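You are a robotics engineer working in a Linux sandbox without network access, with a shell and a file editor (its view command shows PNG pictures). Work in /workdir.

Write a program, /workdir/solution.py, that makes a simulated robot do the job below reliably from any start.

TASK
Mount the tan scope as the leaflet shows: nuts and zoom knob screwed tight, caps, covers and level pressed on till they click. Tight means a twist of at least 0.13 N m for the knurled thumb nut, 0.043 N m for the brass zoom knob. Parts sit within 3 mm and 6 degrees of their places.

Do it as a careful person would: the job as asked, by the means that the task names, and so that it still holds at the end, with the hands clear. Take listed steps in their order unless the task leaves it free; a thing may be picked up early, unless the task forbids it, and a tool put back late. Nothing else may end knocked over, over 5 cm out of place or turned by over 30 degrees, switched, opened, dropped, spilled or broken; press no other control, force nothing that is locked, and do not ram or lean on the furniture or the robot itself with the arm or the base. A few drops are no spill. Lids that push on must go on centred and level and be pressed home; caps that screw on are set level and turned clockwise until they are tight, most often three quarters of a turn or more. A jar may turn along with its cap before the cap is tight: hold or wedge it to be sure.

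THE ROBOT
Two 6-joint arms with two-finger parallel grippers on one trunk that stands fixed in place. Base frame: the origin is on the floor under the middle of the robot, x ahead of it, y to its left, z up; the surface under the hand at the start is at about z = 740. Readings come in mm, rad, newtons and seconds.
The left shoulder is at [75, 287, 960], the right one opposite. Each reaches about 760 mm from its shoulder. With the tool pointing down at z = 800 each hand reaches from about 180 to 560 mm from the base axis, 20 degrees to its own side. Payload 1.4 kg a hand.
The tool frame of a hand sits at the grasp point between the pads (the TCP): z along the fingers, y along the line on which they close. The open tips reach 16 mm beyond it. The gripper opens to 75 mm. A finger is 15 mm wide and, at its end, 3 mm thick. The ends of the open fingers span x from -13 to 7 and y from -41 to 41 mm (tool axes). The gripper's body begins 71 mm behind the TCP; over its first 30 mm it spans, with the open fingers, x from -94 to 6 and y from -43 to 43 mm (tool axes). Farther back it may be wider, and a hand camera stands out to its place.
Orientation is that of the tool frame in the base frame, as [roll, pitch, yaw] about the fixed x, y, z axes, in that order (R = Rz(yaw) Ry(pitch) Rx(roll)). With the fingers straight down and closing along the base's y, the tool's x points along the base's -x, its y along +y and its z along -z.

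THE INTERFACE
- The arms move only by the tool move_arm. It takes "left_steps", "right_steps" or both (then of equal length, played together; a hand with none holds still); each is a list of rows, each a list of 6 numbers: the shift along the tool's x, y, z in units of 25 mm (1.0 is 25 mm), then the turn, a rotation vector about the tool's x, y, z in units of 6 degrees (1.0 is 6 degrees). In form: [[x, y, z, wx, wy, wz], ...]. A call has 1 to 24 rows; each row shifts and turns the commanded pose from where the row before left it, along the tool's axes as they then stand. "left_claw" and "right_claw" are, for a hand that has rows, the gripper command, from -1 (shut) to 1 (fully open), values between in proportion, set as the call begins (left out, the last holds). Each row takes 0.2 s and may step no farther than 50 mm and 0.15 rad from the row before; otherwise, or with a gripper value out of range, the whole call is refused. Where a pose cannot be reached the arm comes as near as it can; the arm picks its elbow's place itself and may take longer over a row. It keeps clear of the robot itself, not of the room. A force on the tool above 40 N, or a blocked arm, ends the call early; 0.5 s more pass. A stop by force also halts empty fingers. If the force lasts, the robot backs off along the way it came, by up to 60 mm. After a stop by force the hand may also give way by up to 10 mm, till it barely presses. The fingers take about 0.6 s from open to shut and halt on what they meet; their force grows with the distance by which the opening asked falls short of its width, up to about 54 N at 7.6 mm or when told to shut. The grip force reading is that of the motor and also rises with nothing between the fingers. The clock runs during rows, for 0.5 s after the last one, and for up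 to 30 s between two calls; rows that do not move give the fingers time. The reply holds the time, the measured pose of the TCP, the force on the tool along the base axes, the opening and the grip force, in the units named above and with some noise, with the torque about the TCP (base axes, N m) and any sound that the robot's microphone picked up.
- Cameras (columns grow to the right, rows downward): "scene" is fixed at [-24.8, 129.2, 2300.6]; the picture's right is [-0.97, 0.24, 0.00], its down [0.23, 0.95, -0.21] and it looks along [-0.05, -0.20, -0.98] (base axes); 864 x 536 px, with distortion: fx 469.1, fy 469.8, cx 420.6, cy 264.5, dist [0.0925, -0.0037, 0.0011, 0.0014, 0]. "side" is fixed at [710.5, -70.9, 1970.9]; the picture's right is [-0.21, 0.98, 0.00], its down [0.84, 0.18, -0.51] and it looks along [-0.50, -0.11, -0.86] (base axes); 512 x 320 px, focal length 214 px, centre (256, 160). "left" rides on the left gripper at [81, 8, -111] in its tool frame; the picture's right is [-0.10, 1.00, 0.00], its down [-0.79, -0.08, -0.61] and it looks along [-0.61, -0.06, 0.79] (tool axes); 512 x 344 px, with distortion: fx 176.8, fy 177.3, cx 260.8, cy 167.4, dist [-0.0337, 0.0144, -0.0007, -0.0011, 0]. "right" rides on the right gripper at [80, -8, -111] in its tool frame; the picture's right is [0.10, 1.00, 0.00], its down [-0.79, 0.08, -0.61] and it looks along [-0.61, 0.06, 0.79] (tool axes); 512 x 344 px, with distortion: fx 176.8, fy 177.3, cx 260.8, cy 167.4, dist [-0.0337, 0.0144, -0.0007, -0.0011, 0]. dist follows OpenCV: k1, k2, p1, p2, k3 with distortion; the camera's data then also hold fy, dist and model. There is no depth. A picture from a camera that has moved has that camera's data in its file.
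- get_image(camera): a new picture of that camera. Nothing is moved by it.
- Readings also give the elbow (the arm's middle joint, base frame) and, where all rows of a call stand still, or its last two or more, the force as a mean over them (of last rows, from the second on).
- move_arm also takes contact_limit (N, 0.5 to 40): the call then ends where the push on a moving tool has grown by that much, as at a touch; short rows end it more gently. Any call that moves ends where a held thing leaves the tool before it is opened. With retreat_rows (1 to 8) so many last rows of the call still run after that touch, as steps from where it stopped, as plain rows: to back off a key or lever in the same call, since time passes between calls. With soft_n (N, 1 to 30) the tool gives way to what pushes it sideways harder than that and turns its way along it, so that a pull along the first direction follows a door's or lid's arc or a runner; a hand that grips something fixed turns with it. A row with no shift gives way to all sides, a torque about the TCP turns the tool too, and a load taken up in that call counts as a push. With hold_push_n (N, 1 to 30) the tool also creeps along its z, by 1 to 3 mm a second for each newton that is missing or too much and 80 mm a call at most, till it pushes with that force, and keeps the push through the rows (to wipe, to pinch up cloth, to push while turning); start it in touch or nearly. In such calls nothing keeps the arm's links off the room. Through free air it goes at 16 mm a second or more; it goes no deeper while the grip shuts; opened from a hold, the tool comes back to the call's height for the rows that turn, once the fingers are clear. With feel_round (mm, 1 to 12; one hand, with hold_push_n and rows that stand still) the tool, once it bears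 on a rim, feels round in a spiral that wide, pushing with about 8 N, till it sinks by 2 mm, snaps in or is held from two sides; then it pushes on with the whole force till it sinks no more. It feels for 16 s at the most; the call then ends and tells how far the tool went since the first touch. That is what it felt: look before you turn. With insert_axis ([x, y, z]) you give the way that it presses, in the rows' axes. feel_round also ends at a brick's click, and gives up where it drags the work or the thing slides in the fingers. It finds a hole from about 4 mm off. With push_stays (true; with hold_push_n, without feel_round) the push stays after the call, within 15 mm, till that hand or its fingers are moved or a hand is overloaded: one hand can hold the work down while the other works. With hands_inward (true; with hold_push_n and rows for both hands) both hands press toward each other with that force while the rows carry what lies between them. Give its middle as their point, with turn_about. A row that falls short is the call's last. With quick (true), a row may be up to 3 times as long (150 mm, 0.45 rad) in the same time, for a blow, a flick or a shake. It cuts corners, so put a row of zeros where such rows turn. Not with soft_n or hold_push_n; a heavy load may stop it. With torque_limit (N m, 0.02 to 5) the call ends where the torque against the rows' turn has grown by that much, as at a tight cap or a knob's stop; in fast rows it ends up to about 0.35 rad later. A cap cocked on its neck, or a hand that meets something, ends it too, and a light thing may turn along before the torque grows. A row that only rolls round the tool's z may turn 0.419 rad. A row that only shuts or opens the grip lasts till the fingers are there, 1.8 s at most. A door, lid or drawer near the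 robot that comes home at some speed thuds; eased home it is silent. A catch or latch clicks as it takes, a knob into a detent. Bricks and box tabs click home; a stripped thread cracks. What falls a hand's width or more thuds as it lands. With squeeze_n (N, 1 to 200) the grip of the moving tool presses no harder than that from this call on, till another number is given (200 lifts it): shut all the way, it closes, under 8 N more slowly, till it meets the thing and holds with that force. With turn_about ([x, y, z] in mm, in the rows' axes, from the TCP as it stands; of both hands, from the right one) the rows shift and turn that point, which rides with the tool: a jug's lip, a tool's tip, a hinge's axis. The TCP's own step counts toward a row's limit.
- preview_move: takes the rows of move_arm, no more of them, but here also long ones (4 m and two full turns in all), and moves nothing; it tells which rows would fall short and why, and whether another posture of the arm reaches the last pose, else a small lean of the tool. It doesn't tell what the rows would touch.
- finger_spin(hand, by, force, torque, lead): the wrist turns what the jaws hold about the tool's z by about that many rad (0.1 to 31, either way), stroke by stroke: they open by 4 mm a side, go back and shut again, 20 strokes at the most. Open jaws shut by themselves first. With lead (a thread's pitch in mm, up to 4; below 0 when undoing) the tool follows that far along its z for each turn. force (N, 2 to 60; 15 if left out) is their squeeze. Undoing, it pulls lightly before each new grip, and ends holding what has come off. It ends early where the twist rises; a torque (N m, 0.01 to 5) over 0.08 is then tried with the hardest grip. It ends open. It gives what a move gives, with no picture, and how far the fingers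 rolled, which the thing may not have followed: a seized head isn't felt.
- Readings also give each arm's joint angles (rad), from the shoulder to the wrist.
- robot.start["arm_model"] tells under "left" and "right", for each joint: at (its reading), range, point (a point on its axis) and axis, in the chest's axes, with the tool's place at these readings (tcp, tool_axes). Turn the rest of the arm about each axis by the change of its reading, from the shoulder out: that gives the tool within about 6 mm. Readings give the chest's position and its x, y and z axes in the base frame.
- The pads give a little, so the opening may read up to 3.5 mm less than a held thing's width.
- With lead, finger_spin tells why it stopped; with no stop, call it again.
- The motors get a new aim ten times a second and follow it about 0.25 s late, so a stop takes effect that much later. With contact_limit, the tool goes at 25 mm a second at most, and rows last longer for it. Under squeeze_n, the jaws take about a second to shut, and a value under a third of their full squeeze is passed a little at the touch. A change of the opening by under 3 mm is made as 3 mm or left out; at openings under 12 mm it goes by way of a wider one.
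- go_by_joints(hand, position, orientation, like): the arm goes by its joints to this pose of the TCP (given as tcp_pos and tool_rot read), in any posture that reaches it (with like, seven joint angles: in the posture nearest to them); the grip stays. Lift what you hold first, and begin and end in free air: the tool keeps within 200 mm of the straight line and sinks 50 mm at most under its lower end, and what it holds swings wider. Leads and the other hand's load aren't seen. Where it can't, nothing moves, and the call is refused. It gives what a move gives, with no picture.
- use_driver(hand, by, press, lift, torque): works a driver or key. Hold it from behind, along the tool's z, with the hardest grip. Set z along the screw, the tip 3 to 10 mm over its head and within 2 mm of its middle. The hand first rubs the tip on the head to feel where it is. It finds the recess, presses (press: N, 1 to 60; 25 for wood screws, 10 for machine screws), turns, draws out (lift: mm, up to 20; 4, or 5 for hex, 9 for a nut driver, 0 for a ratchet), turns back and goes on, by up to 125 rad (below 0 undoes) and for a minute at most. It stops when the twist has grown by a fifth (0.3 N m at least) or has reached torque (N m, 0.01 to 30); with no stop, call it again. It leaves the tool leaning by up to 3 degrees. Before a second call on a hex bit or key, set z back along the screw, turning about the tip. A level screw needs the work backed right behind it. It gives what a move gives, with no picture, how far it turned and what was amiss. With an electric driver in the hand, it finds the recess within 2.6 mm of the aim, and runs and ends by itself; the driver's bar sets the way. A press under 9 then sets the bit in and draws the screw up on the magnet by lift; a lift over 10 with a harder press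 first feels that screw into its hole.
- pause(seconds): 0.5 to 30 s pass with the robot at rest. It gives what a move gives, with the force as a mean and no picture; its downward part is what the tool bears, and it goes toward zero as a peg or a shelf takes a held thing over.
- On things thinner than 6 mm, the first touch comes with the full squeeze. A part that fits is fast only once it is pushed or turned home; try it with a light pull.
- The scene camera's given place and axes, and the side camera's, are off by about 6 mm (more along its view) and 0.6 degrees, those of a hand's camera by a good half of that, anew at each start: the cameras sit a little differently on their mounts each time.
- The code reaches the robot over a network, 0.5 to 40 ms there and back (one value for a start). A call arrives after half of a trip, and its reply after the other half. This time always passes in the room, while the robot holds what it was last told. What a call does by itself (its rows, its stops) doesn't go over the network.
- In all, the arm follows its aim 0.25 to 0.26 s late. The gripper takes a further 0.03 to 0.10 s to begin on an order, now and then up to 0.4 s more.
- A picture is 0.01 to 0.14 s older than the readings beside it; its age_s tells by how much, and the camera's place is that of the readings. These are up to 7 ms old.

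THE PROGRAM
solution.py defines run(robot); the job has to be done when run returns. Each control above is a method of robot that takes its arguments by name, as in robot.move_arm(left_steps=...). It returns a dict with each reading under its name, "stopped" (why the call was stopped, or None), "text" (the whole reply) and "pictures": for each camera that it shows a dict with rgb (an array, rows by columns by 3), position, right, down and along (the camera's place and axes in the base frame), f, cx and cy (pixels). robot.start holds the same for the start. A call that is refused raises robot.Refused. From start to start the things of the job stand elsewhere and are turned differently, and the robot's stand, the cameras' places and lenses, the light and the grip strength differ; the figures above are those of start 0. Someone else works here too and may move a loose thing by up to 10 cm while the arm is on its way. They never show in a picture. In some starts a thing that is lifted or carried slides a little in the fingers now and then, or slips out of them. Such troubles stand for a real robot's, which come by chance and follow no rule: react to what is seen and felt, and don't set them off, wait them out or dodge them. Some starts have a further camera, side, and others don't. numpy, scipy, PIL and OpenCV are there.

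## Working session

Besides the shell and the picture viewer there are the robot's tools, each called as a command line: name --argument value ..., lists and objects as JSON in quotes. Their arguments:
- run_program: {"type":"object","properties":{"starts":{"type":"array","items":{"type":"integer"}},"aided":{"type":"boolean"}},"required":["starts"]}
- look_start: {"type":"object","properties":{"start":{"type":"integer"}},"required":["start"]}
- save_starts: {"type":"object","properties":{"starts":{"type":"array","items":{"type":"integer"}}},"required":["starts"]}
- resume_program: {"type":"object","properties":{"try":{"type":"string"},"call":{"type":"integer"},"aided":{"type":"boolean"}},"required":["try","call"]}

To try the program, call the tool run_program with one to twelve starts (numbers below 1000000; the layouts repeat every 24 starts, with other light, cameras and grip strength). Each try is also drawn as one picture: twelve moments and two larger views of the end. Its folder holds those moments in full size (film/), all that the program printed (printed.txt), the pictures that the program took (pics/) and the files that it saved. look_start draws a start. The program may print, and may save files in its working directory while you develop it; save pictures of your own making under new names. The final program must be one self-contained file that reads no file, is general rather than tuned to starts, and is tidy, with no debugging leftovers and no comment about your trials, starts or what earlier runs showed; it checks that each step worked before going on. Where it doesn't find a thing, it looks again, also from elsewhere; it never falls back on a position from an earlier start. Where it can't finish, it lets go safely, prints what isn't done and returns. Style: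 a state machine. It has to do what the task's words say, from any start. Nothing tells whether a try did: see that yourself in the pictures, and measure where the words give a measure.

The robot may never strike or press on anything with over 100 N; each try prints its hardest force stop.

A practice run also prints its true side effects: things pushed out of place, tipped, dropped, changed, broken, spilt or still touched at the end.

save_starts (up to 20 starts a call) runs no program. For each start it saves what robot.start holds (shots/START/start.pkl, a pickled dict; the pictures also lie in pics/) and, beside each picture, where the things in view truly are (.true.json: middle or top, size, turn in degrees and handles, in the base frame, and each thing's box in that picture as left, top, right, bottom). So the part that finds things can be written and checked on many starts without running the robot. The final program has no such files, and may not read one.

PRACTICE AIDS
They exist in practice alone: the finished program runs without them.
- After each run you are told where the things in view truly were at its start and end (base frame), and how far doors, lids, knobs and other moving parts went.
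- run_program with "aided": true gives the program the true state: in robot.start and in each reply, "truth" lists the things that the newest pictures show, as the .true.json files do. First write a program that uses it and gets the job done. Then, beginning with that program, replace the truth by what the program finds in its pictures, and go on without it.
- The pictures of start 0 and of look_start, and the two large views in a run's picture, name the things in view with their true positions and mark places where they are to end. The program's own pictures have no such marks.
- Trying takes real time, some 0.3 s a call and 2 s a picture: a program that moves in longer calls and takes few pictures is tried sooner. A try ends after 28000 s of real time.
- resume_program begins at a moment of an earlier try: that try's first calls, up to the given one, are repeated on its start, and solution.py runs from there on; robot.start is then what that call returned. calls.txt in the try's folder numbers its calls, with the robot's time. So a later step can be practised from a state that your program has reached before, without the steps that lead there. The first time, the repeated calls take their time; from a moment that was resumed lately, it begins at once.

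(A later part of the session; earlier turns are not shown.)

```bash
cd /workdir && cat src/a_geom.py src/b_mesh.py
```

```text
import functools
import itertools
import math

import cv2
import numpy as np
from scipy.spatial import ConvexHull, KDTree
from scipy.spatial.transform import Rotation

# ---------------------------------------------------------------------------
# Rigid motions. Poses are 4 x 4 matrices, lengths are millimetres.
# ---------------------------------------------------------------------------

DEG = math.pi / 180
X, Y, Z = np.eye(3)
DOWN = np.diag([-1.0, 1.0, -1.0])


def norm(v):
    return float(np.linalg.norm(v))


def unit(v):
    v = np.asarray(v, float)
    return v / np.maximum(np.linalg.norm(v, axis=-1, keepdims=True), 1e-12)


def turn(vector):
    """Rotation matrix of a rotation vector."""
    return cv2.Rodrigues(np.array(vector, float))[0]


def rotvec(matrix):
    return Rotation.from_matrix(matrix[:3, :3]).as_rotvec()


def rot(axis, degrees):
    return turn(np.asarray(axis) * degrees * DEG)


def pose(position=(0, 0, 0), rotation=None):
    result = np.eye(4)
    result[:3, 3] = position
    if rotation is not None:
        result[:3, :3] = rotation
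    return result


def inverse(frame):
    return pose(-frame[:3, :3].T @ frame[:3, 3], frame[:3, :3].T)


def apply(frame, points):
    return np.asarray(points, float) @ frame[:3, :3].T + frame[:3, 3]


def shifted(frame, shift):
    return pose(frame[:3, 3] + shift, frame[:3, :3])


def nudged(frame, twist):
    """The frame shifted and turned about its own origin, along the outer axes."""
    return pose(frame[:3, 3] + twist[:3], turn(twist[3:]) @ frame[:3, :3])


def twist_between(start, end):
    return np.r_[end[:3, 3] - start[:3, 3], rotvec(end[:3, :3] @ start[:3, :3].T)]


def travel_of(twist):
    """How far a twist moves things, a turn counted at a hand's length."""
    return norm(twist[:3]) + 150 * norm(twist[3:])


def angle_between(a, b):
    return math.degrees(math.acos(np.clip(unit(a) @ unit(b), -1, 1)))


def align(a, b):
    """Smallest rotation that takes direction a to direction b."""
    axis = np.cross(unit(a), unit(b))
    if norm(axis) < 1e-9:
        axis = np.cross(a, X if abs(unit(a)[0]) < 0.9 else Y)
    return rot(unit(axis), angle_between(a, b))


def hand_axes(yaw=0.0, lean=0.0, side=0.0):
    """Tool axes: fingers down, leaned away from the camera, then yawed."""
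    return rot(Z, yaw) @ rot(Y, -lean) @ rot(X, side) @ DOWN


# ---------------------------------------------------------------------------
# Triangle meshes
# ---------------------------------------------------------------------------

# Each material under neutral light: its colour, how much its brightness and its hue vary,
# and how strongly its brightness flickers from pixel to pixel.
LOOKS = {
    "unknown": ((115, 112, 108), 9.0, 9.0, 8),
    "table": ((160, 124, 84), 0.26, 0.05, 9),
    "green": ((127, 142, 119), 0.20, 0.025, 5),
    "black": ((37, 37, 38), 0.33, 0.05, 6),
    "steel": ((106, 107, 108), 0.42, 0.04, 35),
    "plate": ((89, 91, 94), 0.30, 0.035, 5),
    "tan": ((125, 102, 68), 0.27, 0.04, 7),
    "brass": ((114, 88, 28), 0.32, 0.09, 14),
    "orange": ((132, 60, 23), 0.36, 0.11, 7),
    "red": ((120, 37, 32), 0.30, 0.12, 7),
    "lime": ((165, 185, 72), 0.25, 0.12, 12),
    "wood": ((112, 88, 56), 0.36, 0.05, 7),
    "finger": ((42, 41, 37), 0.42, 0.07, 5),
    "hole": ((18, 17, 17), 0.45, 0.15, 6),
    "label": ((165, 158, 146), 0.30, 0.05, 20),
}
MATERIAL = {name: index for index, name in enumerate(LOOKS)}


class Solid:
    """Triangles with one material each; 'quiet' solids hide things but give no edges."""

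    def __init__(self, vertices, faces, materials, quiet=False):
        self.vertices = np.array(vertices, float)
        self.faces = np.array(faces, int)
        self.materials = np.array([MATERIAL[name] for name in materials])
        self.quiet = quiet

    def at(self, position=(0, 0, 0), rotation=None):
        self.vertices = apply(pose(position, rotation), self.vertices)
        return self


def lathe(profile, material, sides=32, quiet=False):
    """Solid of revolution about z; the (radius, z) profile runs anticlockwise."""
    names = [material] * (len(profile) - 1) if isinstance(material, str) else material
    angles = np.arange(sides) * 2 * math.pi / sides
    vertices, rings = [], []
    for radius, height in profile:
        count = sides if radius > 0 else 1
        rings.append(len(vertices) + np.arange(sides + 1) % count)
        vertices += [(radius * math.cos(a), radius * math.sin(a), height) for a in angles[:count]]
    faces, materials = [], []
    for low, high, name in zip(rings, rings[1:], names):
        for k in range(sides):
            for face in ((low[k], low[k + 1], high[k + 1]), (low[k], high[k + 1], high[k])):
                if len(set(face)) == 3:
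                    faces.append(face)
                    materials.append(name)
    return Solid(vertices, faces, materials, quiet)


def rod(radius, low, high, material, sides=24, quiet=False):
    return lathe([(0, low), (radius, low), (radius, high), (0, high)], material, sides, quiet)


def ear_triangles(outline):
    """Triangulates a simple anticlockwise polygon."""
    def area(a, b, c):
        return (b[0] - a[0]) * (c[1] - a[1]) - (b[1] - a[1]) * (c[0] - a[0])

    left, triangles = list(range(len(outline))), []
    while len(left) > 3:
        for k in range(len(left)):
            ear = left[k - 2], left[k - 1], left[k]
            a, b, c = (outline[i] for i in ear)
            others = (outline[i] for i in left if i not in ear)
            if area(a, b, c) > 1e-6 and not any(
                    min(area(a, b, p), area(b, c, p), area(c, a, p)) > -1e-6 for p in others):
                break
        triangles.append(ear)
        left.remove(ear[1])
    return triangles + [tuple(left)]


def prism(outline, low, high, material, quiet=False):
    """An anticlockwise (x, z) outline drawn out along y; the two ends may be lists."""
    n = len(outline)
    lows, highs = np.broadcast_to(low, n), np.broadcast_to(high, n)
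    vertices = [(x, y, z) for ends in (lows, highs) for (x, z), y in zip(outline, ends)]
    faces = []
    for a, b, c in ear_triangles(outline):
        faces += [(a, b, c), (n + a, n + c, n + b)]
    for a in range(n):
        b = (a + 1) % n
        faces += [(a, n + a, n + b), (a, n + b, b)]
    return Solid(vertices, faces, [material] * len(faces), quiet)


def block(xs, ys, zs, material, quiet=False):
    outline = [(xs[0], zs[0]), (xs[1], zs[0]), (xs[1], zs[1]), (xs[0], zs[1])]
    return prism(outline, ys[0], ys[1], material, quiet)


def loft(sections, material, quiet=False):
    """A solid through rectangles (z, x from, x to, y from, y to), lowest z first."""
    vertices = [(x, y, z) for z, x0, x1, y0, y1 in sections
                for x, y in ((x0, y0), (x1, y0), (x1, y1), (x0, y1))]
    top = len(vertices) - 4
    faces = [(0, 2, 1), (0, 3, 2), (top, top + 1, top + 2), (top, top + 2, top + 3)]
    for base, k in itertools.product(range(0, top, 4), range(4)):
        a, b = base + k, base + (k + 1) % 4
        faces += [(a, b, b + 4), (a, b + 4, a + 4)]
    return Solid(vertices, faces, [material] * len(faces), quiet)


def arc(radius, start, end, centre_z=0.0, steps=12):
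    return [(radius * math.cos(a), centre_z + radius * math.sin(a))
            for a in np.linspace(start, end, steps + 1)]


class Mesh:
    """Several solids as one shape, with the edges that can show in a picture."""

    def __init__(self, solids, folds=1, swell=0.25):
        """folds: in how many equal ways it can be turned about z; swell: by how many
        pixels its outline may seem too wide or too narrow."""
        self.spins = np.array([pose(rotation=rot(Z, 360 * k / folds)) for k in range(folds)])
        self.round, self.swell = folds > 2, swell
        starts = np.cumsum([0] + [len(solid.vertices) for solid in solids])
        self.vertices = np.vstack([solid.vertices for solid in solids])
        self.faces = np.vstack([solid.faces + start for solid, start in zip(solids, starts)])
        self.materials = np.concatenate([solid.materials for solid in solids])
        quiet = np.concatenate([[solid.quiet] * len(solid.faces) for solid in solids])
        corners = self.vertices[self.faces]
        self.normals = unit(np.cross(corners[:, 1] - corners[:, 0], corners[:, 2] - corners[:, 0]))
        self.centre = (self.vertices.min(0) + self.vertices.max(0)) / 2
        self.radius = np.linalg.norm(self.vertices - self.centre, axis=1).max()
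        sides = {}
        for index in np.flatnonzero(~quiet):
            a, b, c = self.faces[index]
            for edge in ((a, b), (b, c), (c, a)):
                sides.setdefault((min(edge), max(edge)), []).append(index)
        table = np.array([edge + tuple(pair) for edge, pair in sides.items() if len(pair) == 2],
                         int).reshape(-1, 4)
        bend = (self.normals[table[:, 2]] * self.normals[table[:, 3]]).sum(1)
        painted = self.materials[table[:, 2]] != self.materials[table[:, 3]]
        keep = painted | (bend < 0.9999)
        self.edges, self.edge_faces = table[keep, :2], table[keep, 2:]
        self.sharp = (painted | (bend < math.cos(40 * DEG)))[keep]

    def nearest_spin(self, frame, model):
        """Of the frames in which the mesh looks the same, the one turned least from the model."""
        if self.round:
            return pose(frame[:3, 3], align(model[:3, 2], frame[:3, 2]) @ model[:3, :3])
        return max(frame @ self.spins, key=lambda spun: (spun[:3, :3] * model[:3, :3]).sum())

    def turn_between(self, frame, model):
        return norm(twist_between(self.nearest_spin(frame, model), model)[3:]) / DEG

    def hull(self):
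        return Hull(self.vertices)

    def colours(self):
        """The materials that cover a good part of it."""
        corners = self.vertices[self.faces]
        areas = np.linalg.norm(np.cross(corners[:, 1] - corners[:, 0], corners[:, 2] - corners[:, 0]), axis=1)
        return np.flatnonzero(np.bincount(self.materials, areas) > 0.16 * areas.sum())

    def cloud(self):
        """Points all over the surface, about 3 mm apart."""
        corners = self.vertices[self.faces]
        longest = np.linalg.norm(corners - np.roll(corners, 1, 1), axis=2).max(1)
        points = [self.vertices]
        for triangle, count in zip(corners, np.ceil(longest / 2.5).astype(int)):
            a, b = np.triu_indices(count + 1)
            points.append(np.c_[a, b - a, count - b] @ triangle / count)
        points = np.vstack(points)
        return points[np.unique(np.rint(points / 3), axis=0, return_index=True)[1]]

    def rests(self):
        """Poses in which it can lie on the plane z = 0; those that look alike count once."""
        corners = self.vertices[self.faces]
        volumes = np.linalg.det(corners)
        weight_at = volumes @ corners.sum(1) / (4 * volumes.sum())
        found = []
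        for plane in np.unique(ConvexHull(self.vertices).equations.round(4), axis=0):
            frame = pose((0, 0, -plane[3]), align(plane[:3], -Z))
            points = apply(frame, self.vertices)
            foot = ConvexHull(points[points[:, 2] < 0.45, :2], qhull_options="QJ")
            margin = -(foot.equations @ np.r_[apply(frame, weight_at)[:2], 1]).max()
            if margin > 0.3 and -plane[3] < 100:
                found.append((margin, frame))
        kept = []
        for _, frame in sorted(found, key=lambda rest: -rest[0]):
            ups = (frame @ self.spins)[:, 2, :3]
            if all((ups @ other[2, :3]).max() < math.cos(12 * DEG) for other in kept):
                kept.append(frame)
        return kept


class Hull:
    """A convex piece for clearance checks."""

    def __init__(self, points):
        hull = ConvexHull(points)
        self.corners = hull.points[hull.vertices]
        self.planes = np.unique(hull.equations.round(5), axis=0)
        self.low, self.high = self.corners.min(0), self.corners.max(0)

    def gaps(self, points):
        """A lower bound of the distance of each point, a column each; below zero inside."""
        return (self.planes[:, :3] @ points + self.planes[:, 3:]).max(0)

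    def distance(self, points, limit):
        """The gap to the nearest point, up to the limit."""
        return self.gaps(within(points, self.low - limit, self.high + limit)).min(initial=limit)


def within(points, low, high):
    """Those of the points, a column each, that lie in a box."""
    return points.compress(((points > low[:, None]) & (points < high[:, None])).all(0), 1)


def box_corners(xs, ys, zs):
    return np.array(list(itertools.product(xs, ys, zs)), float)
```

```bash
cd /workdir && cat src/c_shapes.py
```

```text
# ---------------------------------------------------------------------------
# The things of the job. The board's frame has its origin on the board's top
# under the middle of the jig; a part goes onto its seat along its own -z.
# ---------------------------------------------------------------------------

BOARD_HALF = np.array([155.0, 430.0])
BOARD_THICKNESS = 12.0
BOARD_RIM = np.array([(x * BOARD_HALF[0], y * BOARD_HALF[1], 0) for side in (-1, 1) for along in np.linspace(-1, 1, 300)
                      for x, y in ((side, along), (along, side))])
PLATE_TOP = 13.8
AXIS_HEIGHT = 60.0
SADDLE_TOP = 59.3
STUD_X, STUD_Y, STUD_TOP = 29.0, 52.0, 75.0
EAR = 6.9
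SEAT_TOP = 27.0
BOSS_Y, BOSS_TOP = 92.4, 29.3
ALONG_Y = rot(X, -90)
ROUND = 36


def span(middle, half):
    return middle - half, middle + half


def spot(radius, x, y, z):
    """The dark mouth of a hole."""
    return rod(radius, z - 0.3, z + 0.05, "hole", 16).at((x, y, 0))


def board_shape():
    xs, ys = span(0, BOARD_HALF[0]), span(0, BOARD_HALF[1])
    return Mesh([block(xs, ys, (-BOARD_THICKNESS, -0.1), "wood", quiet=True),
                 block(xs, ys, (-0.2, 0), "green"),
                 block((-152, -136.3), (-416.7, -305.3), (-0.1, 0.1), "label")])


def stands_shape():
    """The pegs, blocks and cradle that the parts are laid out on."""
    solids = [rod(2.1, 0, 11.7, "wood", 10).at((x, y, 0)) for x in (-70.4, -10.1) for y in (-230.4, -285.4)]
    solids += [block(span(-20, 11.8), span(-370, 11.8), (0, 14), "wood"),
               block(span(101.2, 14.6), span(-371.2, 8.7), (0, 12), "wood"),
               block(span(110, 17), span(215, 11.5), (0, 16), "wood", quiet=True)]
    for place, axes, offset in (((-74, -164, 0), None, 19.3), ((-59, 364, 0), None, 18),
                                ((-70, 281, 0), rot(Z, 90), 14)):
        solids += [block(span(x, 3.5), span(0, 11), (0, 5), "wood", quiet=True).at(place, axes)
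                   for x in (-offset, offset)]
    fork = [(-23.4, 0), (23.4, 0), (23.4, 30.3), (15.3, 30.3), (15.3, 19), (-15.3, 19), (-15.3, 30.3), (-23.4, 30.3)]
    solids += [prism(fork, *span(y, 7.8), "wood", quiet=True).at((110, 0, 0)) for y in (153.4, 273.7)]
    return Mesh(solids)


def jig_shape():
    solids = [block(span(0, 45), span(0, 100), (0, PLATE_TOP), "plate"),
              block((-43, -25), (-70, 0), (13.7, 13.9), "label"),
              block(span(0, 10.5), span(0, 84), (PLATE_TOP, 22), "steel", quiet=True),
              block(span(0, 16.8), span(0, 63.7), (18.3, 39.6), "black")]
    dip = math.asin((AXIS_HEIGHT - SADDLE_TOP) / 15.2)
    saddle = ([(-36, 37), (36, 37), (36, SADDLE_TOP)] + arc(15.2, -dip, dip - math.pi, AXIS_HEIGHT)
              + [(-36, SADDLE_TOP)])
    for y in (-STUD_Y, STUD_Y):
        solids.append(prism(saddle, *span(y, 9.9), "black"))
        solids += [rod(2.4, SADDLE_TOP, STUD_TOP, "steel", 12).at((x, y, 0)) for x in (-STUD_X, STUD_X)]
    return Mesh(solids)


def scope_shape():
    outline = [((0, -154), "hole"), ((23, -154), "hole"), ((23, -161.8), "black"), ((25.7, -161.8), "black"),
               ((25.7, -151.6), "tan"), ((25.7, -120.7), "tan"), ((15, -77.9), "tan"), ((15, 72.1), "tan"),
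               ((20.9, 80.9), "tan"), ((20.9, 84.3), "black"), ((22.3, 84.3), "black"), ((22.3, 100.4), "black"),
               ((20.9, 100.4), "tan"), ((20.9, 151.9), "black"), ((20.9, 162.2), "black"),
               ((17.5, 162.2), "hole"), ((17.5, 156), "hole"), ((0, 156), "hole")]
    points, materials = zip(*outline)
    return Mesh([lathe(points, materials, 28).at(rotation=ALONG_Y),
                 block(span(0, 18.2), span(0, 19.4), span(0, 17.8), "tan"),
                 rod(11, 17.8, 32.6, "brass"),
                 rod(8.8, 18.2, 30.2, "brass").at(rotation=rot(Y, -90)),
                 rod(5.6, 21, BOSS_TOP, "tan", 16).at((0, BOSS_Y, 0)),
                 spot(2.2, 0, BOSS_Y, BOSS_TOP)])


def strap_shape(with_seat):
    inner, outer = math.asin(0.5 / 15.4), math.asin((EAR + 0.5) / 20.6)
    outline = ([(-35.8, 0)] + arc(15.4, math.pi - inner, inner, -0.5) + [(35.8, 0), (35.8, EAR)]
               + arc(20.6, outer, math.pi - outer, -0.5) + [(-35.8, EAR)])
    solids = [prism(outline, -9.8, 9.8, "black")] + [spot(2.7, x, 0, EAR) for x in (-STUD_X, STUD_X)]
    if with_seat:
        solids += [block(span(0, 10.8), span(0, 9.8), (19, SEAT_TOP), "red"), spot(3.5, 0, 0, SEAT_TOP)]
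    return Mesh(solids, 2)


def nut_shape():
    profile = [(0, -14.4), (2.5, -14.5), (5.4, -14.5), (5.4, 3), (10.2, 3), (10.2, 14.5), (0, 14.5)]
    return Mesh([lathe(profile, ["hole"] + ["steel"] * 5, 20)], ROUND, swell=0.8)


def knob_shape():
    profile = [(0, -17), (1.9, -17), (1.9, -8), (4.6, -8), (4.6, 0), (7, 0), (7, 17), (0, 17)]
    return Mesh([lathe(profile, ["steel"] * 2 + ["brass"] * 5, 20)], ROUND)


def level_shape():
    return Mesh([block(span(0, 14.6), span(0, 7.6), (8, 19.7), "red"),
                 block(span(0, 11), span(0, 3.3), (18.7, 20.1), "lime"),
                 rod(3, 0, 8, "black", 12)], 2)


def cup_shape(radius, height, bore, material):
    top = height / 2
    return Mesh([lathe([(0, top - 2.5), (bore, top - 2.5), (bore, -top), (radius, -top), (radius, top), (0, top)],
                       material, 28)], ROUND)


# Sections of one finger: z, x from and to, y from and to, counted from the pad.
FINGER = [(-58, -92, 6, 2, 24), (-42, -55, 6, 1.6, 20), (-11.3, -28.4, 6, 0.7, 7.3), (14.7, -5.6, 6, -0.1, 2.6)]
PALM = (-94, 7), (-65, 65), (-200, -55)


@functools.lru_cache(maxsize=8)
def hand_shape(opening):
    half = opening / 2
    return Mesh([loft([(z, a, b, half + c, half + d) for z, a, b, c, d in FINGER], "finger"),
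                 loft([(z, a, b, -half - d, -half - c) for z, a, b, c, d in FINGER], "finger"),
                 block(*PALM, "finger", quiet=True)])


# How many times more room than a fingertip each of the hand's hulls should have.
HULL_MARGINS = np.array([1.5, 1.5, 1.5, 1.5, 1, 1, 2.5, 2.5, 2.5, 2.5])


@functools.lru_cache(maxsize=None)
def hand_hulls(narrow, wide):
    """The room that the fingers sweep between two openings; the palm, the wrist and the camera on its stalk."""
    rings = [box_corners((a, b), (narrow / 2 + c, wide / 2 + d), [z]) for z, a, b, c, d in FINGER]
    fingers = [Hull(np.vstack(pair) * (1, side, 1)) for pair in zip(rings, rings[1:]) for side in (1, -1)]
    camera = [(x, y, z) for x, z in ((70, -118), (93, -100), (110, -123), (87, -142)) for y in (-26, 26)]
    return fingers + [Hull(box_corners(PALM[0], PALM[1], (-100, -55))),
                      Hull(box_corners((-100, 12), (-56, 56), (-215, -100))),
                      Hull(camera), Hull(box_corners((0, 85), (-22, 22), (-150, -108)))]


SHAPES = {
    "table": Mesh([block((-260, 700), (-900, 900), (-32, -BOARD_THICKNESS), "table", quiet=True)]),
    "board": board_shape(),
    "stands": stands_shape(),
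    "jig": jig_shape(),
    "scope": scope_shape(),
    "red strap": strap_shape(True),
    "plain strap": strap_shape(False),
    "nut": nut_shape(),
    "knob": knob_shape(),
    "large cap": cup_shape(16.9, 20, 12, "black"),
    "small cap": cup_shape(14, 19.4, 9.5, "black"),
    "big cover": cup_shape(29, 17.4, 26, "orange"),
    "small cover": cup_shape(23.6, 17.4, 21, "orange"),
    "level": level_shape(),
}
```

```bash
cd /workdir && cat src/d_vision.py src/e_kinematics.py
```

```text
# ---------------------------------------------------------------------------
# Pictures: projection, ray casting and edge matching
# ---------------------------------------------------------------------------

# Brightness and two colour differences.
TO_OPPONENT = np.array([[0.33, 0.34, 0.33], [1.0, -1.0, 0.0], [0.45, 0.45, -0.9]])
PALETTE = np.array([look[0] for look in LOOKS.values()], float) @ TO_OPPONENT.T
SHADE_SPREAD, HUE_SPREAD, FLICKER = np.array([look[1:] for look in LOOKS.values()], float).T


def tone(opponent):
    """Log brightness and hue of colours."""
    bright = np.maximum(opponent[..., :1], 0) + 25
    return np.concatenate([np.log(bright), opponent[..., 1:] / bright], -1)


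def misfit(tones, material, slack=0.0):
    """Squared distance of tones from a material's, in units of its spread."""
    gap = tones - tone(PALETTE)[material]
    return ((gap[..., 0] / SHADE_SPREAD[material]) ** 2
            + (gap[..., 1] ** 2 + gap[..., 2] ** 2) / (HUE_SPREAD[material] + slack) ** 2)


def likelihood(tones, material):
    """Log density of tones on a material, with heavy tails."""
    return -3 * np.log1p(misfit(tones, material) / 4) - np.log(SHADE_SPREAD * HUE_SPREAD ** 2)[material]


def edge_filters():
    """For each pair of materials: the colour mix that rises by 1 from the first to the
    second, and how far that step stands out of the flicker."""
    step = PALETTE[None] - PALETTE[:, None]
    doubt = (SHADE_SPREAD * (PALETTE[:, 0] + 25)) ** 2
    doubt = np.minimum(doubt[None] + doubt[:, None], 1e4)
    step[..., 0] *= np.clip(1 - 0.8 * doubt / np.maximum(step[..., 0] ** 2, 1), 0, 1)
    noise = np.full(step.shape, 3.5 ** 2)
    noise[..., 0] = (FLICKER[None] ** 2 + FLICKER[:, None] ** 2) / 2
    power = (step ** 2 / noise).sum(-1)
    filters = step / noise / np.maximum(power, 1)[..., None]
    power[0, :] = power[:, 0] = 0
    return filters, np.sqrt(power)


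EDGE_FILTER, EDGE_POWER = edge_filters()


class Picture:
    """One camera picture with its lens model."""

    def __init__(self, data):
        self.rgb = np.asarray(data["rgb"], np.float32)
        self.height, self.width = self.rgb.shape[:2]
        self.focal = np.array([data["f"], data.get("fy", data["f"])], float)
        self.centre = np.array([data["cx"], data["cy"]], float) - 0.5
        self.dist = np.array(data.get("dist", np.zeros(5)), float)
        axes = np.array([data["right"], data["down"], data["along"]], float).T
        self.given = pose(data["position"], Rotation.from_matrix(axes).as_matrix())
        self.balance(np.ones(3))

    def balance(self, gain):
        """Takes the camera's brightness and colour cast out."""
        self.colour = cv2.GaussianBlur(self.rgb * np.float32(gain), (0, 0), 0.5)
        self.opponent = self.colour @ np.float32(TO_OPPONENT.T)

    def pixels(self, flat):
        """Pixels of points (x / z, y / z) of the camera's frame."""
        k1, k2, p1, p2, k3 = self.dist
        x, y = flat[..., 0], flat[..., 1]
        r2 = np.minimum(x * x + y * y, 4.0)
        scale = 1 + r2 * (k1 + r2 * (k2 + r2 * k3))
        bent = np.stack([x * scale + 2 * p1 * x * y + p2 * (r2 + 2 * x * x),
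                         y * scale + p1 * (r2 + 2 * y * y) + 2 * p2 * x * y], -1)
        return bent * self.focal + self.centre

    def flat(self, pixels):
        pixels = np.asarray(pixels, float)
        flat = (pixels - self.centre) / self.focal
        for _ in range(6):
            flat = flat + (pixels - self.pixels(flat)) / self.focal
        return flat

    def inside(self, pixels, margin=2):
        return ((pixels >= margin) & (pixels < np.array([self.width, self.height]) - 1 - margin)).all(-1)

    def sample(self, image, pixels):
        """Image values at an (n, m, 2) array of pixels."""
        pixels = np.float32(pixels)
        return cv2.remap(image, pixels[..., 0], pixels[..., 1], cv2.INTER_CUBIC,
                         borderMode=cv2.BORDER_REPLICATE)


def flatten(points):
    return points[..., :2] / np.maximum(points[..., 2:], 1e-3)


def rays_of(flat):
    return np.concatenate([flat, np.ones(flat.shape[:-1] + (1,))], -1)


def cast(bodies, flat):
    """First hit of each ray on (mesh, pose in the camera's frame) pairs.

    Gives the depth, the body's index (-1 for none), the material and the normal.
    """
    rays = np.float32(rays_of(flat))
    lengths = np.linalg.norm(rays, axis=1)
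    depth = np.full(len(rays), np.inf)
    owner = np.full(len(rays), -1)
    material = np.zeros(len(rays), int)
    normal = np.zeros((len(rays), 3))
    for index, (mesh, frame) in enumerate(bodies):
        centre = apply(frame, mesh.centre)
        gap = centre @ centre - mesh.radius ** 2
        near = np.flatnonzero(rays @ centre > lengths * math.sqrt(gap)) if gap > 0 else np.arange(len(rays))
        if not len(near):
            continue
        corners = apply(frame, mesh.vertices)[mesh.faces]
        normals = mesh.normals @ frame[:3, :3].T
        offsets = (normals * corners[:, 0]).sum(1)
        front = np.flatnonzero((offsets < -1e-6) & (corners[..., 2].max(1) > 1))
        if not len(front):
            continue
        corners = corners[front]
        walls = np.float32(unit(np.cross(corners, np.roll(corners, -1, 1))))
        for chunk in np.array_split(near, 1 + len(near) * len(front) // 400000):
            bundle = rays[chunk]
            hit = bundle @ walls[:, 0].T < 1e-6
            hit &= bundle @ walls[:, 1].T < 1e-6
            hit &= bundle @ walls[:, 2].T < 1e-6
            ray, face = np.divmod(np.flatnonzero(hit), len(front))
            ray, face = chunk[ray], front[face]
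            distance = offsets[face] / np.minimum((rays[ray] * normals[face]).sum(1), -1e-9)
            order = np.argsort(-distance)
            order = order[distance[order] < depth[ray[order]]]
            ray, face = ray[order], face[order]
            depth[ray], owner[ray] = distance[order], index
            material[ray], normal[ray] = mesh.materials[face], normals[face]
    return depth, owner, material, normal


def edge_samples(mesh, frame, picture, spacing):
    """Points along the outlines and creases of a mesh, with their directions, in its own frame."""
    vertices = apply(frame, mesh.vertices)
    facing = ((mesh.normals @ frame[:3, :3].T) * vertices[mesh.faces[:, 0]]).sum(1) < 0
    first, second = facing[mesh.edge_faces].T
    chosen = np.flatnonzero((first != second) | (mesh.sharp & first))
    start, end = vertices[mesh.edges[chosen, 0]], vertices[mesh.edges[chosen, 1]]
    ahead = np.maximum(start[:, 2], end[:, 2]) > 25
    chosen, start, end = chosen[ahead], start[ahead], end[ahead]
    with np.errstate(divide="ignore", invalid="ignore"):
        cut = (25 - start[:, 2]) / (end[:, 2] - start[:, 2])
    low, high = np.where(start[:, 2] < 25, cut, 0.0), np.where(end[:, 2] < 25, cut, 1.0)
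    a, b = start + low[:, None] * (end - start), start + high[:, None] * (end - start)
    length = np.linalg.norm(flatten(a) - flatten(b), axis=1) * picture.focal[0]
    total = np.r_[0, np.cumsum(np.minimum(length / spacing, 150))]
    marks = np.arange(0.5, total[-1])
    k = np.searchsorted(total, marks) - 1
    share = (marks - total[k]) / (total[k + 1] - total[k])
    share = share / b[k, 2] / (share / b[k, 2] + (1 - share) / a[k, 2])
    start, end = mesh.vertices[mesh.edges[chosen[k], 0]], mesh.vertices[mesh.edges[chosen[k], 1]]
    return start + (low[k] + share * (high[k] - low[k]))[:, None] * (end - start), end - start


class Edges:
    """The visible model edges of a scene, each with its match strength across the edge."""

    STEP = 0.5

    def __init__(self, picture, bodies, members, reach, spacing=2.0):
        """members are the indices of the bodies to be matched; reach and spacing are in pixels."""
        self.picture = picture
        rows = []
        for index in members:
            mesh, frame = bodies[index]
            local, tangent = edge_samples(mesh, frame, picture, spacing * (1 + mesh.radius / 300))
            rows.append((np.full(len(local), index), local, apply(frame, local), tangent @ frame[:3, :3].T))
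        self.owner, self.local, self.points, tangent = (np.concatenate(column) for column in zip(*rows))
        self.flat = flatten(self.points)
        run = unit(tangent[:, :2] - self.flat * tangent[:, 2:])
        self.across = np.stack([-run[:, 1], run[:, 0]], 1)
        self.keep(picture.inside(picture.pixels(self.flat)) & (np.abs(self.flat) < 1.8).all(1))
        self.keep(cast(bodies, self.flat)[0] > self.points[:, 2] - 1.0)
        self.offsets = np.arange(-reach, reach + 0.01, self.STEP)
        self.strength = self.trust = np.zeros((0, len(self.offsets)))
        self.weight = self.outward = np.zeros(0)
        if len(self.owner):
            self.measure(bodies)

    def keep(self, mask):
        for name, value in vars(self).items():
            if name != "offsets" and isinstance(value, np.ndarray):
                setattr(self, name, value[mask])

    def beside(self, offsets):
        steps = np.asarray(offsets)[None, :, None] / self.picture.focal[0]
        return self.flat[:, None] + steps * self.across[:, None]

    def measure(self, bodies):
        count = len(self.owner)
        depth, owner, material, normal = cast(bodies, self.beside([-2.4, -0.8, 0.8, 2.4]).reshape(-1, 2))
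        depth, owner, material = (value.reshape(count, 4) for value in (depth, owner, material))
        normal = normal.reshape(count, 4, 3)
        wide = np.arange(self.offsets[0] - 2, self.offsets[-1] + 2.01, self.STEP)
        pixels = self.picture.pixels(self.beside(wide))
        line = self.picture.sample(self.picture.opponent, pixels)
        first, second = material[:, 1], material[:, 2]
        slope = line[:, 6:-2] - line[:, 2:-6]
        unsure = EDGE_POWER[first, second] < 4
        signed = np.maximum(np.einsum("nmc,nc->nm", slope, EDGE_FILTER[first, second]), 0)
        either = np.linalg.norm(slope, axis=2) / (25 + 2 * (FLICKER[first] + FLICKER[second]))[:, None]
        tones = tone(line)
        slack = 0.1 * np.linalg.norm(tone(PALETTE)[first, 1:] - tone(PALETTE)[second, 1:], axis=1)[:, None]
        doubt = misfit(tones[:, :-8], first[:, None], slack) + misfit(tones[:, 8:], second[:, None], slack)
        strength = np.where(unsure[:, None], either, signed)
        self.trust = 1 / (1 + (doubt / 14) ** 2)
        self.strength = strength * self.picture.inside(pixels[:, 4:-4], 1)
        self.outward = 1.0 * (owner[:, 1] == self.owner) - (owner[:, 2] == self.owner)
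        plain = material[:, 1] == material[:, 2]
        flush = plain & ((normal[:, 1] * normal[:, 2]).sum(1) > 0.8)
        crowded = ((material[:, 0] != material[:, 1]) | (material[:, 2] != material[:, 3]))
        hidden = ((depth[:, 1:3] < self.points[:, 2:] - 3) & (owner[:, 1:3] != self.owner[:, None])).any(1)
        self.weight = np.where(plain, 0.25, 1.0) * np.where(crowded, 0.4, 1.0) * np.where(unsure & ~plain, 0.4, 1.0)
        self.keep(~flush & ~hidden)

    def match(self, guess, spread):
        """Where the edge lies across each sample, near the guess, and how clearly it shows."""
        strength = self.strength
        peak = np.zeros(strength.shape, bool)
        peak[:, 1:-1] = (strength[:, 1:-1] >= strength[:, :-2]) & (strength[:, 1:-1] > strength[:, 2:])
        away = (self.offsets[None] - guess[:, None]) / np.reshape(spread, (-1, 1))
        best = np.argmax(np.minimum(strength, 0.6) * self.trust * peak * np.exp(-0.5 * away ** 2), 1)
        rows = np.arange(len(best))
        best = np.clip(best, 1, len(self.offsets) - 2)
        left, middle, right = strength[rows, best - 1], strength[rows, best], strength[rows, best + 1]
        fine = np.clip(0.5 * (left - right) / np.minimum(left - 2 * middle + right, -1e-6), -1, 1)
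        clarity = np.clip((middle - 0.08) / 0.25, 0, 1) * self.trust[rows, best] * peak[rows, best]
        return self.offsets[best] + fine * self.STEP, clarity

    def shift_of(self, points):
        """How far the samples have moved across their edges when they lie at these points."""
        return ((flatten(points) - self.flat) * self.across).sum(-1) * self.picture.focal[0]

    def gradient(self, points):
        """Pixels across the edge per millimetre along the camera's axes."""
        lateral = self.across * self.picture.focal[0] / points[:, 2:]
        return np.c_[lateral, -(lateral * flatten(points)).sum(1)]

    def jacobian(self, points, origin):
        """Pixels across the edge per unit of a twist about the origin."""
        gradient = self.gradient(points)
        return np.c_[gradient, np.cross(points - origin, gradient)]

    def search(self, origin, doubt):
        """The twist within the doubt (a covariance) that best lays the edges on the picture's."""
        values, vectors = np.linalg.eigh(doubt)
        root = vectors * np.sqrt(np.maximum(values, 0))
        slopes = self.jacobian(self.points, origin) @ root / self.STEP
        gain = np.float32(self.weight[:, None] * self.trust * np.minimum(self.strength, 0.6))
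        rows, middle = np.arange(len(gain)), len(self.offsets) // 2
        draws = np.random.default_rng(0)
        mean, scatter = np.zeros(6), 1.3 * np.eye(6)
        for _ in range(7):
            blur = max(0.35 * math.sqrt(((slopes @ scatter) ** 2).sum(1).mean()), 1.0)
            table = cv2.GaussianBlur(gain, (0, 1), blur) * math.sqrt(blur)
            tries = mean + draws.standard_normal((240, 6)) @ scatter.T
            columns = np.clip(np.rint(tries @ slopes.T).astype(int) + middle, 0, 2 * middle)
            scores = table[rows, columns].mean(1) - 0.002 * (tries ** 2).sum(1)
            best = tries[np.argsort(-scores)[:24]]
            mean = best.mean(0)
            scatter = np.linalg.cholesky(0.75 * np.cov(best.T) + 0.25 * scatter @ scatter.T)
        return root @ mean


class Fit:
    """Some bodies of a scene fitted to a picture as one rigid thing.

    The twist is about the first body's origin, along the camera's axes. 'share' is the part of
    the outline that was found, 'amount' how much outline there was to find.
    """

    def __init__(self, picture, bodies, members, doubt, accept=None):
        self.origin, self.swell = bodies[members[0]][1][:3, 3], bodies[members[0]][0].swell
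        self.twist, self.share, self.amount = np.zeros(6), 0.0, 0.0
        self.information = self.pull = None
        edges = self.edges(picture, bodies, members, 3.0, accept)
        if edges.weight.sum() < 6:
            return
        slopes = edges.jacobian(edges.points, self.origin)
        blur = math.sqrt(np.percentile(((slopes @ doubt) * slopes).sum(1), 80))
        if blur > 1.0:
            wide = self.edges(picture, bodies, members, min(round(2.7 * blur + 2), 30), accept)
            self.twist = wide.search(self.origin, doubt)
        for spreads in ((2.5, 1.8), (1.5, 1.2, 1.2)):
            if self.twist.any():
                edges = self.edges(picture, bodies, members, 4.0, accept)
            if edges.weight.sum() < 6:
                return
            self.refine(edges, doubt, spreads)
        self.amount = edges.weight.sum()

    def motion(self):
        return nudged(pose(self.origin), self.twist) @ pose(-self.origin)

    def edges(self, picture, bodies, members, reach, accept):
        motion = self.motion()
        moved = [(mesh, motion @ frame if index in members else frame) for index, (mesh, frame) in enumerate(bodies)]
        edges = Edges(picture, moved, members, reach)
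        if accept:
            edges.keep(accept(edges))
        return edges

    def refine(self, edges, doubt, spreads):
        """Robust Gauss-Newton steps; the whole outline may seem a little swollen or shrunk."""
        unmoved = apply(inverse(self.motion()), edges.points)
        for spread in spreads:
            points = apply(self.motion(), unmoved)
            expected = edges.shift_of(points)
            found, clarity = edges.match(expected, spread)
            miss = found - expected
            weight = edges.weight * clarity / (1 + (2 * miss / spread) ** 2)
            self.share = (edges.weight * clarity * np.exp(-0.5 * (miss / 0.9) ** 2)).sum() / edges.weight.sum()
            slopes = np.c_[edges.jacobian(points, self.origin + self.twist[:3]), edges.outward]
            information = slopes.T @ (slopes * weight[:, None]) / 0.6 ** 2
            pull = slopes.T @ (weight * miss) / 0.6 ** 2
            swell = information[:6, 6] / (information[6, 6] + 1 / self.swell ** 2)
            self.information = information[:6, :6] - np.outer(swell, information[6, :6])
            self.pull = pull[:6] - swell * pull[6] + self.information @ self.twist
            self.twist = doubt @ np.linalg.solve(np.eye(6) + self.information @ doubt, self.pull)


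# ---------------------------------------------------------------------------
# Kinematics of one arm: swing, shoulder, elbow, wrist pitch, wrist lean, roll
# ---------------------------------------------------------------------------

SHOULDER = {"left": np.array([60.0, 300.0, 960.0]), "right": np.array([60.0, -300.0, 960.0])}
HIP, UPPER_ARM, FOREARM, WRIST_LINK = 20.0, 264.0, np.array([245.0, 0.0, 60.0]), 74.0
WRIST_TO_TCP = np.array([44.0, 0.0, 166.3])
LOWEST = np.array([-1.7, -1.53, 0.3, -1.53, -1.53, -2.05])
HIGHEST = np.array([1.7, 2.05, 3.05, 1.53, 1.53, 2.05])
STIFFNESS = 1000 * np.array([290.0, 290.0, 200.0, 16.0, 15.0, 8.0])  # N mm for each radian


def joints_from_reading(side, angles):
    sign = 1 if side == "right" else -1
    return np.array([sign * angles[0], angles[1], angles[3], angles[4],
                     sign * (math.pi / 2 - angles[5]), -sign * angles[6]])


def chain(side, joints):
    """The tool's pose, and a point on each joint's axis with that axis."""
    swing = turn(Z * joints[0])
    shoulder = SHOULDER[side] + swing[:, 0] * HIP
    elbow = shoulder + swing @ turn(Y * joints[1])[:, 2] * UPPER_ARM
    knuckle = elbow + swing @ turn(Y * (joints[1] + joints[2] - math.pi / 2)) @ FOREARM
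    pitched = swing @ turn(Y * (joints[1:4].sum() - math.pi))
    wrist = knuckle - pitched[:, 2] * WRIST_LINK
    leaned = pitched @ turn(X * joints[4])
    axes = leaned @ turn(Z * joints[5]) @ DOWN
    return (pose(wrist + axes @ WRIST_TO_TCP, axes),
            np.array([SHOULDER[side], shoulder, elbow, knuckle, wrist, wrist]),
            np.array([Z, swing[:, 1], swing[:, 1], swing[:, 1], pitched[:, 0], leaned[:, 2]]))


def forward(side, joints):
    return chain(side, joints)[0]


def solve(side, tools):
    """Joints for one tool pose or a stack of them; past full stretch the elbow goes beyond its limit."""
    axes = tools[..., :3, :3]
    wrist = tools[..., :3, 3] - axes @ WRIST_TO_TCP - SHOULDER[side]
    swing = np.arctan2(wrist[..., 1], wrist[..., 0])
    level = axes @ DOWN
    cos, sin = np.cos(swing)[..., None], np.sin(swing)[..., None]
    ahead = cos * level[..., 0, :] + sin * level[..., 1, :]
    aside = cos * level[..., 1, :] - sin * level[..., 0, :]
    pitch = np.arctan2(ahead[..., 2], level[..., 2, 2])
    out = np.hypot(wrist[..., 0], wrist[..., 1]) - HIP + WRIST_LINK * np.sin(pitch)
    up = wrist[..., 2] + WRIST_LINK * np.cos(pitch)
    forearm = norm(FOREARM)
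    fold = (out ** 2 + up ** 2 - UPPER_ARM ** 2 - forearm ** 2) / (2 * UPPER_ARM * forearm)
    bend = np.arccos(np.clip(fold, -1, 1))
    shoulder = np.arctan2(out, up) - np.arctan2(forearm * np.sin(bend), UPPER_ARM + forearm * np.cos(bend))
    elbow = bend + math.atan2(FOREARM[2], FOREARM[0])
    return np.stack([swing, shoulder, elbow - np.maximum(fold - 1, 0), pitch + math.pi - shoulder - elbow,
                     -np.arcsin(np.clip(aside[..., 2], -1, 1)), np.arctan2(aside[..., 0], aside[..., 1])], -1)


def room_in_joints(joints):
    """Distance to the nearest joint limit; a nearly straight elbow counts as one."""
    room = np.minimum(joints - LOWEST, HIGHEST - joints)
    room[..., 2] = np.minimum(room[..., 2], (joints[..., 2] - LOWEST[2] - 0.1) / 3)
    return room.min(-1)


def gravity_torques(tool, points, axes, load):
    """N m on each joint from the links' weight and a load (kg) at the fingers."""
    masses = [(1, 1.47, points[1:3].mean(0)), (2, 0.98, points[2:4].mean(0)), (3, 0.87, points[4]),
              (5, 0.7, apply(tool, (-41, 0, -91))), (5, load, tool[:3, 3])]
    torques = np.zeros(6)
    for last, mass, centre in masses:
        moments = (np.cross(centre - points, -Z) * axes).sum(1)
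        torques[:last + 1] += 9.81e-3 * mass * moments[:last + 1]
    return torques
```

```bash
cd /workdir && cat src/f_belief.py src/g_arm.py
```

```text
# ---------------------------------------------------------------------------
# What is known of the scene: a tree of frames with one Kalman filter over their errors
# ---------------------------------------------------------------------------

def spreads(shift, degrees):
    """Standard deviations of a twist."""
    return np.r_[np.broadcast_to(shift, 3), np.broadcast_to(degrees, 3) * DEG]


def carried_to(point):
    """Takes a twist about the base's origin to the same motion about the point."""
    matrix = np.eye(6)
    matrix[:3, 3:] = np.cross(np.eye(3), point).T
    return matrix


def both(rotation):
    return np.kron(np.eye(2), rotation[:3, :3])


class Belief:
    """The covariance of all frames' errors; corrections go straight into the frames."""

    def __init__(self):
        self.cover = np.zeros((0, 0))
        self.frames = []

    def enrol(self, frame, spread):
        slot = slice(len(self.cover), len(self.cover) + len(spread))
        self.cover = np.pad(self.cover, (0, len(spread)))
        self.cover[slot, slot] = np.diag(spread ** 2)
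        self.frames.append(frame)
        return slot

    def rewrite(self, slot, rows):
        """The errors in the slot become these combinations of all present errors."""
        self.cover[slot] = rows @ self.cover
        self.cover[:, slot] = self.cover @ rows.T

    def learn(self, rows, information, pull):
        """Takes in a measurement of 'rows' times the errors, given in information form."""
        cross = self.cover @ rows.T
        gain = cross @ np.linalg.inv(np.eye(len(rows)) + information @ rows @ cross)
        self.cover = self.cover - gain @ information @ cross.T
        self.cover = (self.cover + self.cover.T) / 2
        correction = gain @ pull
        for frame in self.frames:
            frame.correct(correction[frame.slot])


class Frame:
    """A pose in its parent's frame; its error is a twist along the parent's axes."""

    def __init__(self, belief, parent, local, spread):
        self.belief, self.parent, self.local = belief, parent, local
        self.slot = belief.enrol(self, spread)

    @property
    def pose(self):
        return self.parent.pose @ self.local if self.parent else self.local

    def correct(self, twist):
        self.local = nudged(self.local, twist)

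    def own_motion(self):
        return carried_to(-self.pose[:3, 3]) @ both(self.parent.pose if self.parent else np.eye(4))

    def motion(self):
        """This frame's twist about the base's origin for each error."""
        rows = self.parent.motion() if self.parent else np.zeros((6, len(self.belief.cover)))
        rows[:, self.slot] += self.own_motion()
        return rows

    def motion_against(self, other):
        """This frame's twist about its own origin, along the other's axes, for each error."""
        return both(other.pose).T @ carried_to(self.pose[:3, 3]) @ (self.motion() - other.motion())

    def doubt_against(self, other):
        rows = self.motion_against(other)
        return rows @ self.belief.cover @ rows.T

    def loosen(self, spread):
        self.belief.cover[self.slot, self.slot] += np.diag(spread ** 2)

    def forget(self, keep, spread):
        """Scales the error down, by one factor or one for each part, and adds fresh doubt."""
        rows = np.zeros((6, len(self.belief.cover)))
        rows[:, self.slot] = np.eye(6) * keep
        self.belief.rewrite(self.slot, rows)
        self.loosen(spread)

    def set(self, parent, local, spread):
        self.parent, self.local = parent, local
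        self.forget(0.0, spread)

    def hand_to(self, parent):
        """From now on the frame moves with another parent."""
        rows = self.motion_against(parent)
        self.local = inverse(parent.pose) @ self.pose
        self.parent = parent
        self.belief.rewrite(self.slot, rows)


class Body(Frame):
    """A frame with a shape. It takes part in the scene once it has been found."""

    def __init__(self, belief, kind, parent=None, spread=None):
        super().__init__(belief, parent, pose(), spreads(0, 0) if spread is None else spread)
        self.kind = kind
        self.found = spread is not None

    @property
    def mesh(self):
        return SHAPES[self.kind]


class Linkage:
    """Where an arm's links truly are: each joint has an offset, some backlash and some sag."""

    SPREAD = DEG * np.r_[[1.8] * 6, 0.12, 0, 0, 0, 0.1, 0.1, 0, 0.06, 0.08, 0.2, 0.2, 0]
    EXPECTED = DEG * np.r_[[0.0] * 6, 0.2, 0, 0, 0, 0.05, 0.05, 0, 0.08, 0.08, 0.1, 0.1, 0]

    def __init__(self, belief, side):
        self.belief, self.side = belief, side
        self.slot = belief.enrol(self, self.SPREAD)
        self.values = self.EXPECTED.copy()
        self.lag, self.load = np.zeros(6), 0.0
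        self.joints = self.reading = self.pose = None

    def lag_at(self, joints):
        """On which side of its backlash each joint will be after a steady move to these angles."""
        return np.clip(self.lag + (joints - self.joints) / np.maximum(self.values[6:12], 0.08 * DEG), -1, 1)

    def causes(self, joints, lag):
        torques = gravity_torques(*chain(self.side, joints), self.load)
        return np.c_[np.eye(6), -np.diag(lag), np.diag(torques)]

    def follow(self, joints, reading):
        if self.joints is not None:
            self.lag = self.lag_at(joints)
        self.joints, self.reading = joints, reading
        self.effects = self.causes(joints, self.lag)
        self.residue = inverse(forward(self.side, joints)) @ reading
        self.correct(0.0)

    def correct(self, change):
        self.values = self.values + change
        self.true_joints = self.joints + self.effects @ self.values
        tool, self.points, self.axes = chain(self.side, self.true_joints)
        self.pose = tool @ self.residue

    def motion(self):
        rows = np.zeros((6, len(self.belief.cover)))
        rows[:, self.slot] = np.r_[np.cross(self.points, self.axes).T, self.axes.T] @ self.effects
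        return rows

    def joints_for(self, links):
        """The joint readings at which the last link truly has this pose; may be a stack."""
        true = solve(self.side, links @ inverse(self.residue))
        if true.ndim > 1:
            return true - self.values[:6]
        lag = np.clip(self.lag + (true - self.true_joints) / (0.06 * DEG), -1, 1)
        return true - self.causes(true, lag) @ self.values


# ---------------------------------------------------------------------------
# One arm: its readings, its moves and its fingers
# ---------------------------------------------------------------------------

WIDEST = 75.0
PLAY = spreads(1.2, 0.25)
STILL = [0.0] * 6


class Trouble(Exception):
    """A step went wrong in a way that looking again may mend."""


def reading_of(reply, side):
    return pose(reply[side + "_tcp_pos"], Rotation.from_euler("xyz", reply[side + "_tool_rot"]).as_matrix())


class Hand(Frame):
    """The tool frame: the last link and a little play that changes as the arm moves."""

    kind, found, opening = "hand", True, WIDEST

    @property
    def mesh(self):
        return hand_shape(round(self.opening, 1))


class Arm:
    def __init__(self, robot, belief, side):
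        self.robot, self.side = robot, side
        self.sign = 1 if side == "left" else -1
        self.links = Linkage(belief, side)
        self.hand = Hand(belief, self.links, pose(), PLAY)
        self.command = reading_of(robot.start, side)
        self.mount = inverse(self.command) @ Picture(robot.start["pictures"][side]).given
        self.camera = Frame(belief, self.hand, self.mount, spreads((3, 2.5, 4), 0.3))
        self.held = self.gain = None
        self.trim, self.heard = np.zeros(6), []
        self.links.follow(joints_from_reading(side, robot.start[side + "_joint angles"]), self.command)
        self.take(robot.start)

    @property
    def tool(self):
        return self.hand.pose

    def take(self, reply):
        """Takes in the readings after a call."""
        reading = reading_of(reply, self.side)
        joints = joints_from_reading(self.side, reply[self.side + "_joint angles"])
        keep = math.exp(-travel_of(twist_between(self.links.reading, reading)) / 300)
        lag = self.links.lag
        self.links.follow(joints, reading)
        self.hand.correct(-(1 - keep) * twist_between(pose(), self.hand.local))
        self.hand.forget(keep, PLAY * math.sqrt(1.005 - keep ** 2 + 0.02 * abs(lag - self.links.lag)[0]))
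        self.hand.opening = reply[self.side + "_gripper_width"]
        self.stopped, self.text = reply.get("stopped"), reply.get("text", "")
        self.heard += [line for line in self.text.splitlines() if line.startswith("heard")]

    def picture(self):
        reply = self.robot.get_image(camera=self.side)
        self.take(reply)
        return Picture(reply["pictures"][self.side])

    def joints_for(self, tools):
        return self.links.joints_for(tools @ inverse(self.hand.local))

    def tool_at(self, joints):
        true = joints + self.links.effects @ self.links.values
        return forward(self.side, true) @ self.links.residue @ self.hand.local

    def reading_at(self, joints):
        return forward(self.side, joints) @ self.links.residue

    def command_for(self, tool, force=(0, 0, 0)):
        """The command under which the soft joints hold the tool at a pose while it pushes with a force."""
        joints = self.joints_for(tool)
        _, points, axes = chain(self.side, joints)
        bend = np.cross(axes, tool[:3, 3] - points) @ force / STIFFNESS
        return nudged(self.reading_at(joints + bend), self.trim)

    def send(self, rows, opening=None, **options):
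        options[self.side + "_steps"] = rows
        if opening is not None:
            options[self.side + "_claw"] = float(np.clip(2 * opening / WIDEST - 1, -1, 1))
        self.take(self.robot.move_arm(**options))

    def drive(self, commands, rest=0, step=45.0, **options):
        """Takes the commanded pose through these poses, a row or more each; False if the move was stopped."""
        rows = []
        for command in commands:
            start, twist = self.command, twist_between(self.command, command)
            count = math.ceil(max(norm(twist[:3]) / step, norm(twist[3:]) / (0.4 if "quick" in options else 0.14), 0.1))
            for share in np.arange(1, count + 1) / count:
                move = inverse(self.command) @ nudged(start, share * twist)
                rows.append(np.r_[move[:3, 3] / 25, rotvec(move) / (6 * DEG)].tolist())
                self.command = nudged(start, share * twist)
        rows += [STILL] * rest
        for part in np.array_split(rows, math.ceil(len(rows) / 24)):
            self.send(part.tolist(), **options)
            if self.stopped or "short" in self.text:
                self.command = self.links.reading
                return False
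        return True

    def glide(self, tool, step=10.0, gain=1.0, **options):
        """Moves the tool straight to a pose, 'step' millimetres a row at most."""
        twist = gain * twist_between(self.links.reading, self.reading_at(self.joints_for(tool)))
        count = max(math.ceil(norm(twist[:3]) / step), math.ceil(norm(twist[3:]) / (step / 100)), 1)
        return self.drive([nudged(self.command, twist * k / count) for k in range(1, count + 1)], **options)

    def miss(self, tool):
        twist = twist_between(self.tool, tool)
        return math.hypot(norm(twist[:3]), 25 * norm(twist[3:]))

    def settle(self, tool, within=1.0, tries=4):
        """The joints stick and slip, so the last millimetre takes several cautious steps."""
        for _ in range(tries):
            miss = self.miss(tool)
            if miss < within:
                break
            self.glide(tool, 6.0, max(0.55, 1 - 1 / miss))
        self.trim = twist_between(self.links.reading, self.command)
        return self.miss(tool)

    def sweep(self, path, **options):
        """Follows a finely sampled joint path, easing in and out."""
        commands = [self.command] + [self.reading_at(joints) for joints in path[1:]]
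        steps = [twist_between(a, b) for a, b in zip(commands, commands[1:])]
        length = np.r_[0, np.cumsum([max(norm(step[:3]) / 42, norm(step[3:]) / 0.13) for step in steps])]
        count = math.ceil(length[-1] + 2)
        speeds = np.minimum(np.minimum(np.arange(1, count + 1) / 2, np.arange(count, 0, -1) / 3), 1)
        rows = []
        for mark in np.cumsum(speeds) / speeds.sum() * length[-1]:
            k = min(np.searchsorted(length, mark), len(steps)) - 1
            rows.append(nudged(commands[k], steps[k] * (mark - length[k]) / max(length[k + 1] - length[k], 1e-9)))
        arrived = self.drive(rows, rest=1, **options)
        # After a stop the command is known only roughly, and every rest in free air tells a little about it.
        self.command = nudged(self.command, 0.25 * twist_between(self.command, self.links.reading))
        return arrived

    def fingers(self, opening, **options):
        self.send([STILL], opening=opening, **options)
        return self.hand.opening
```

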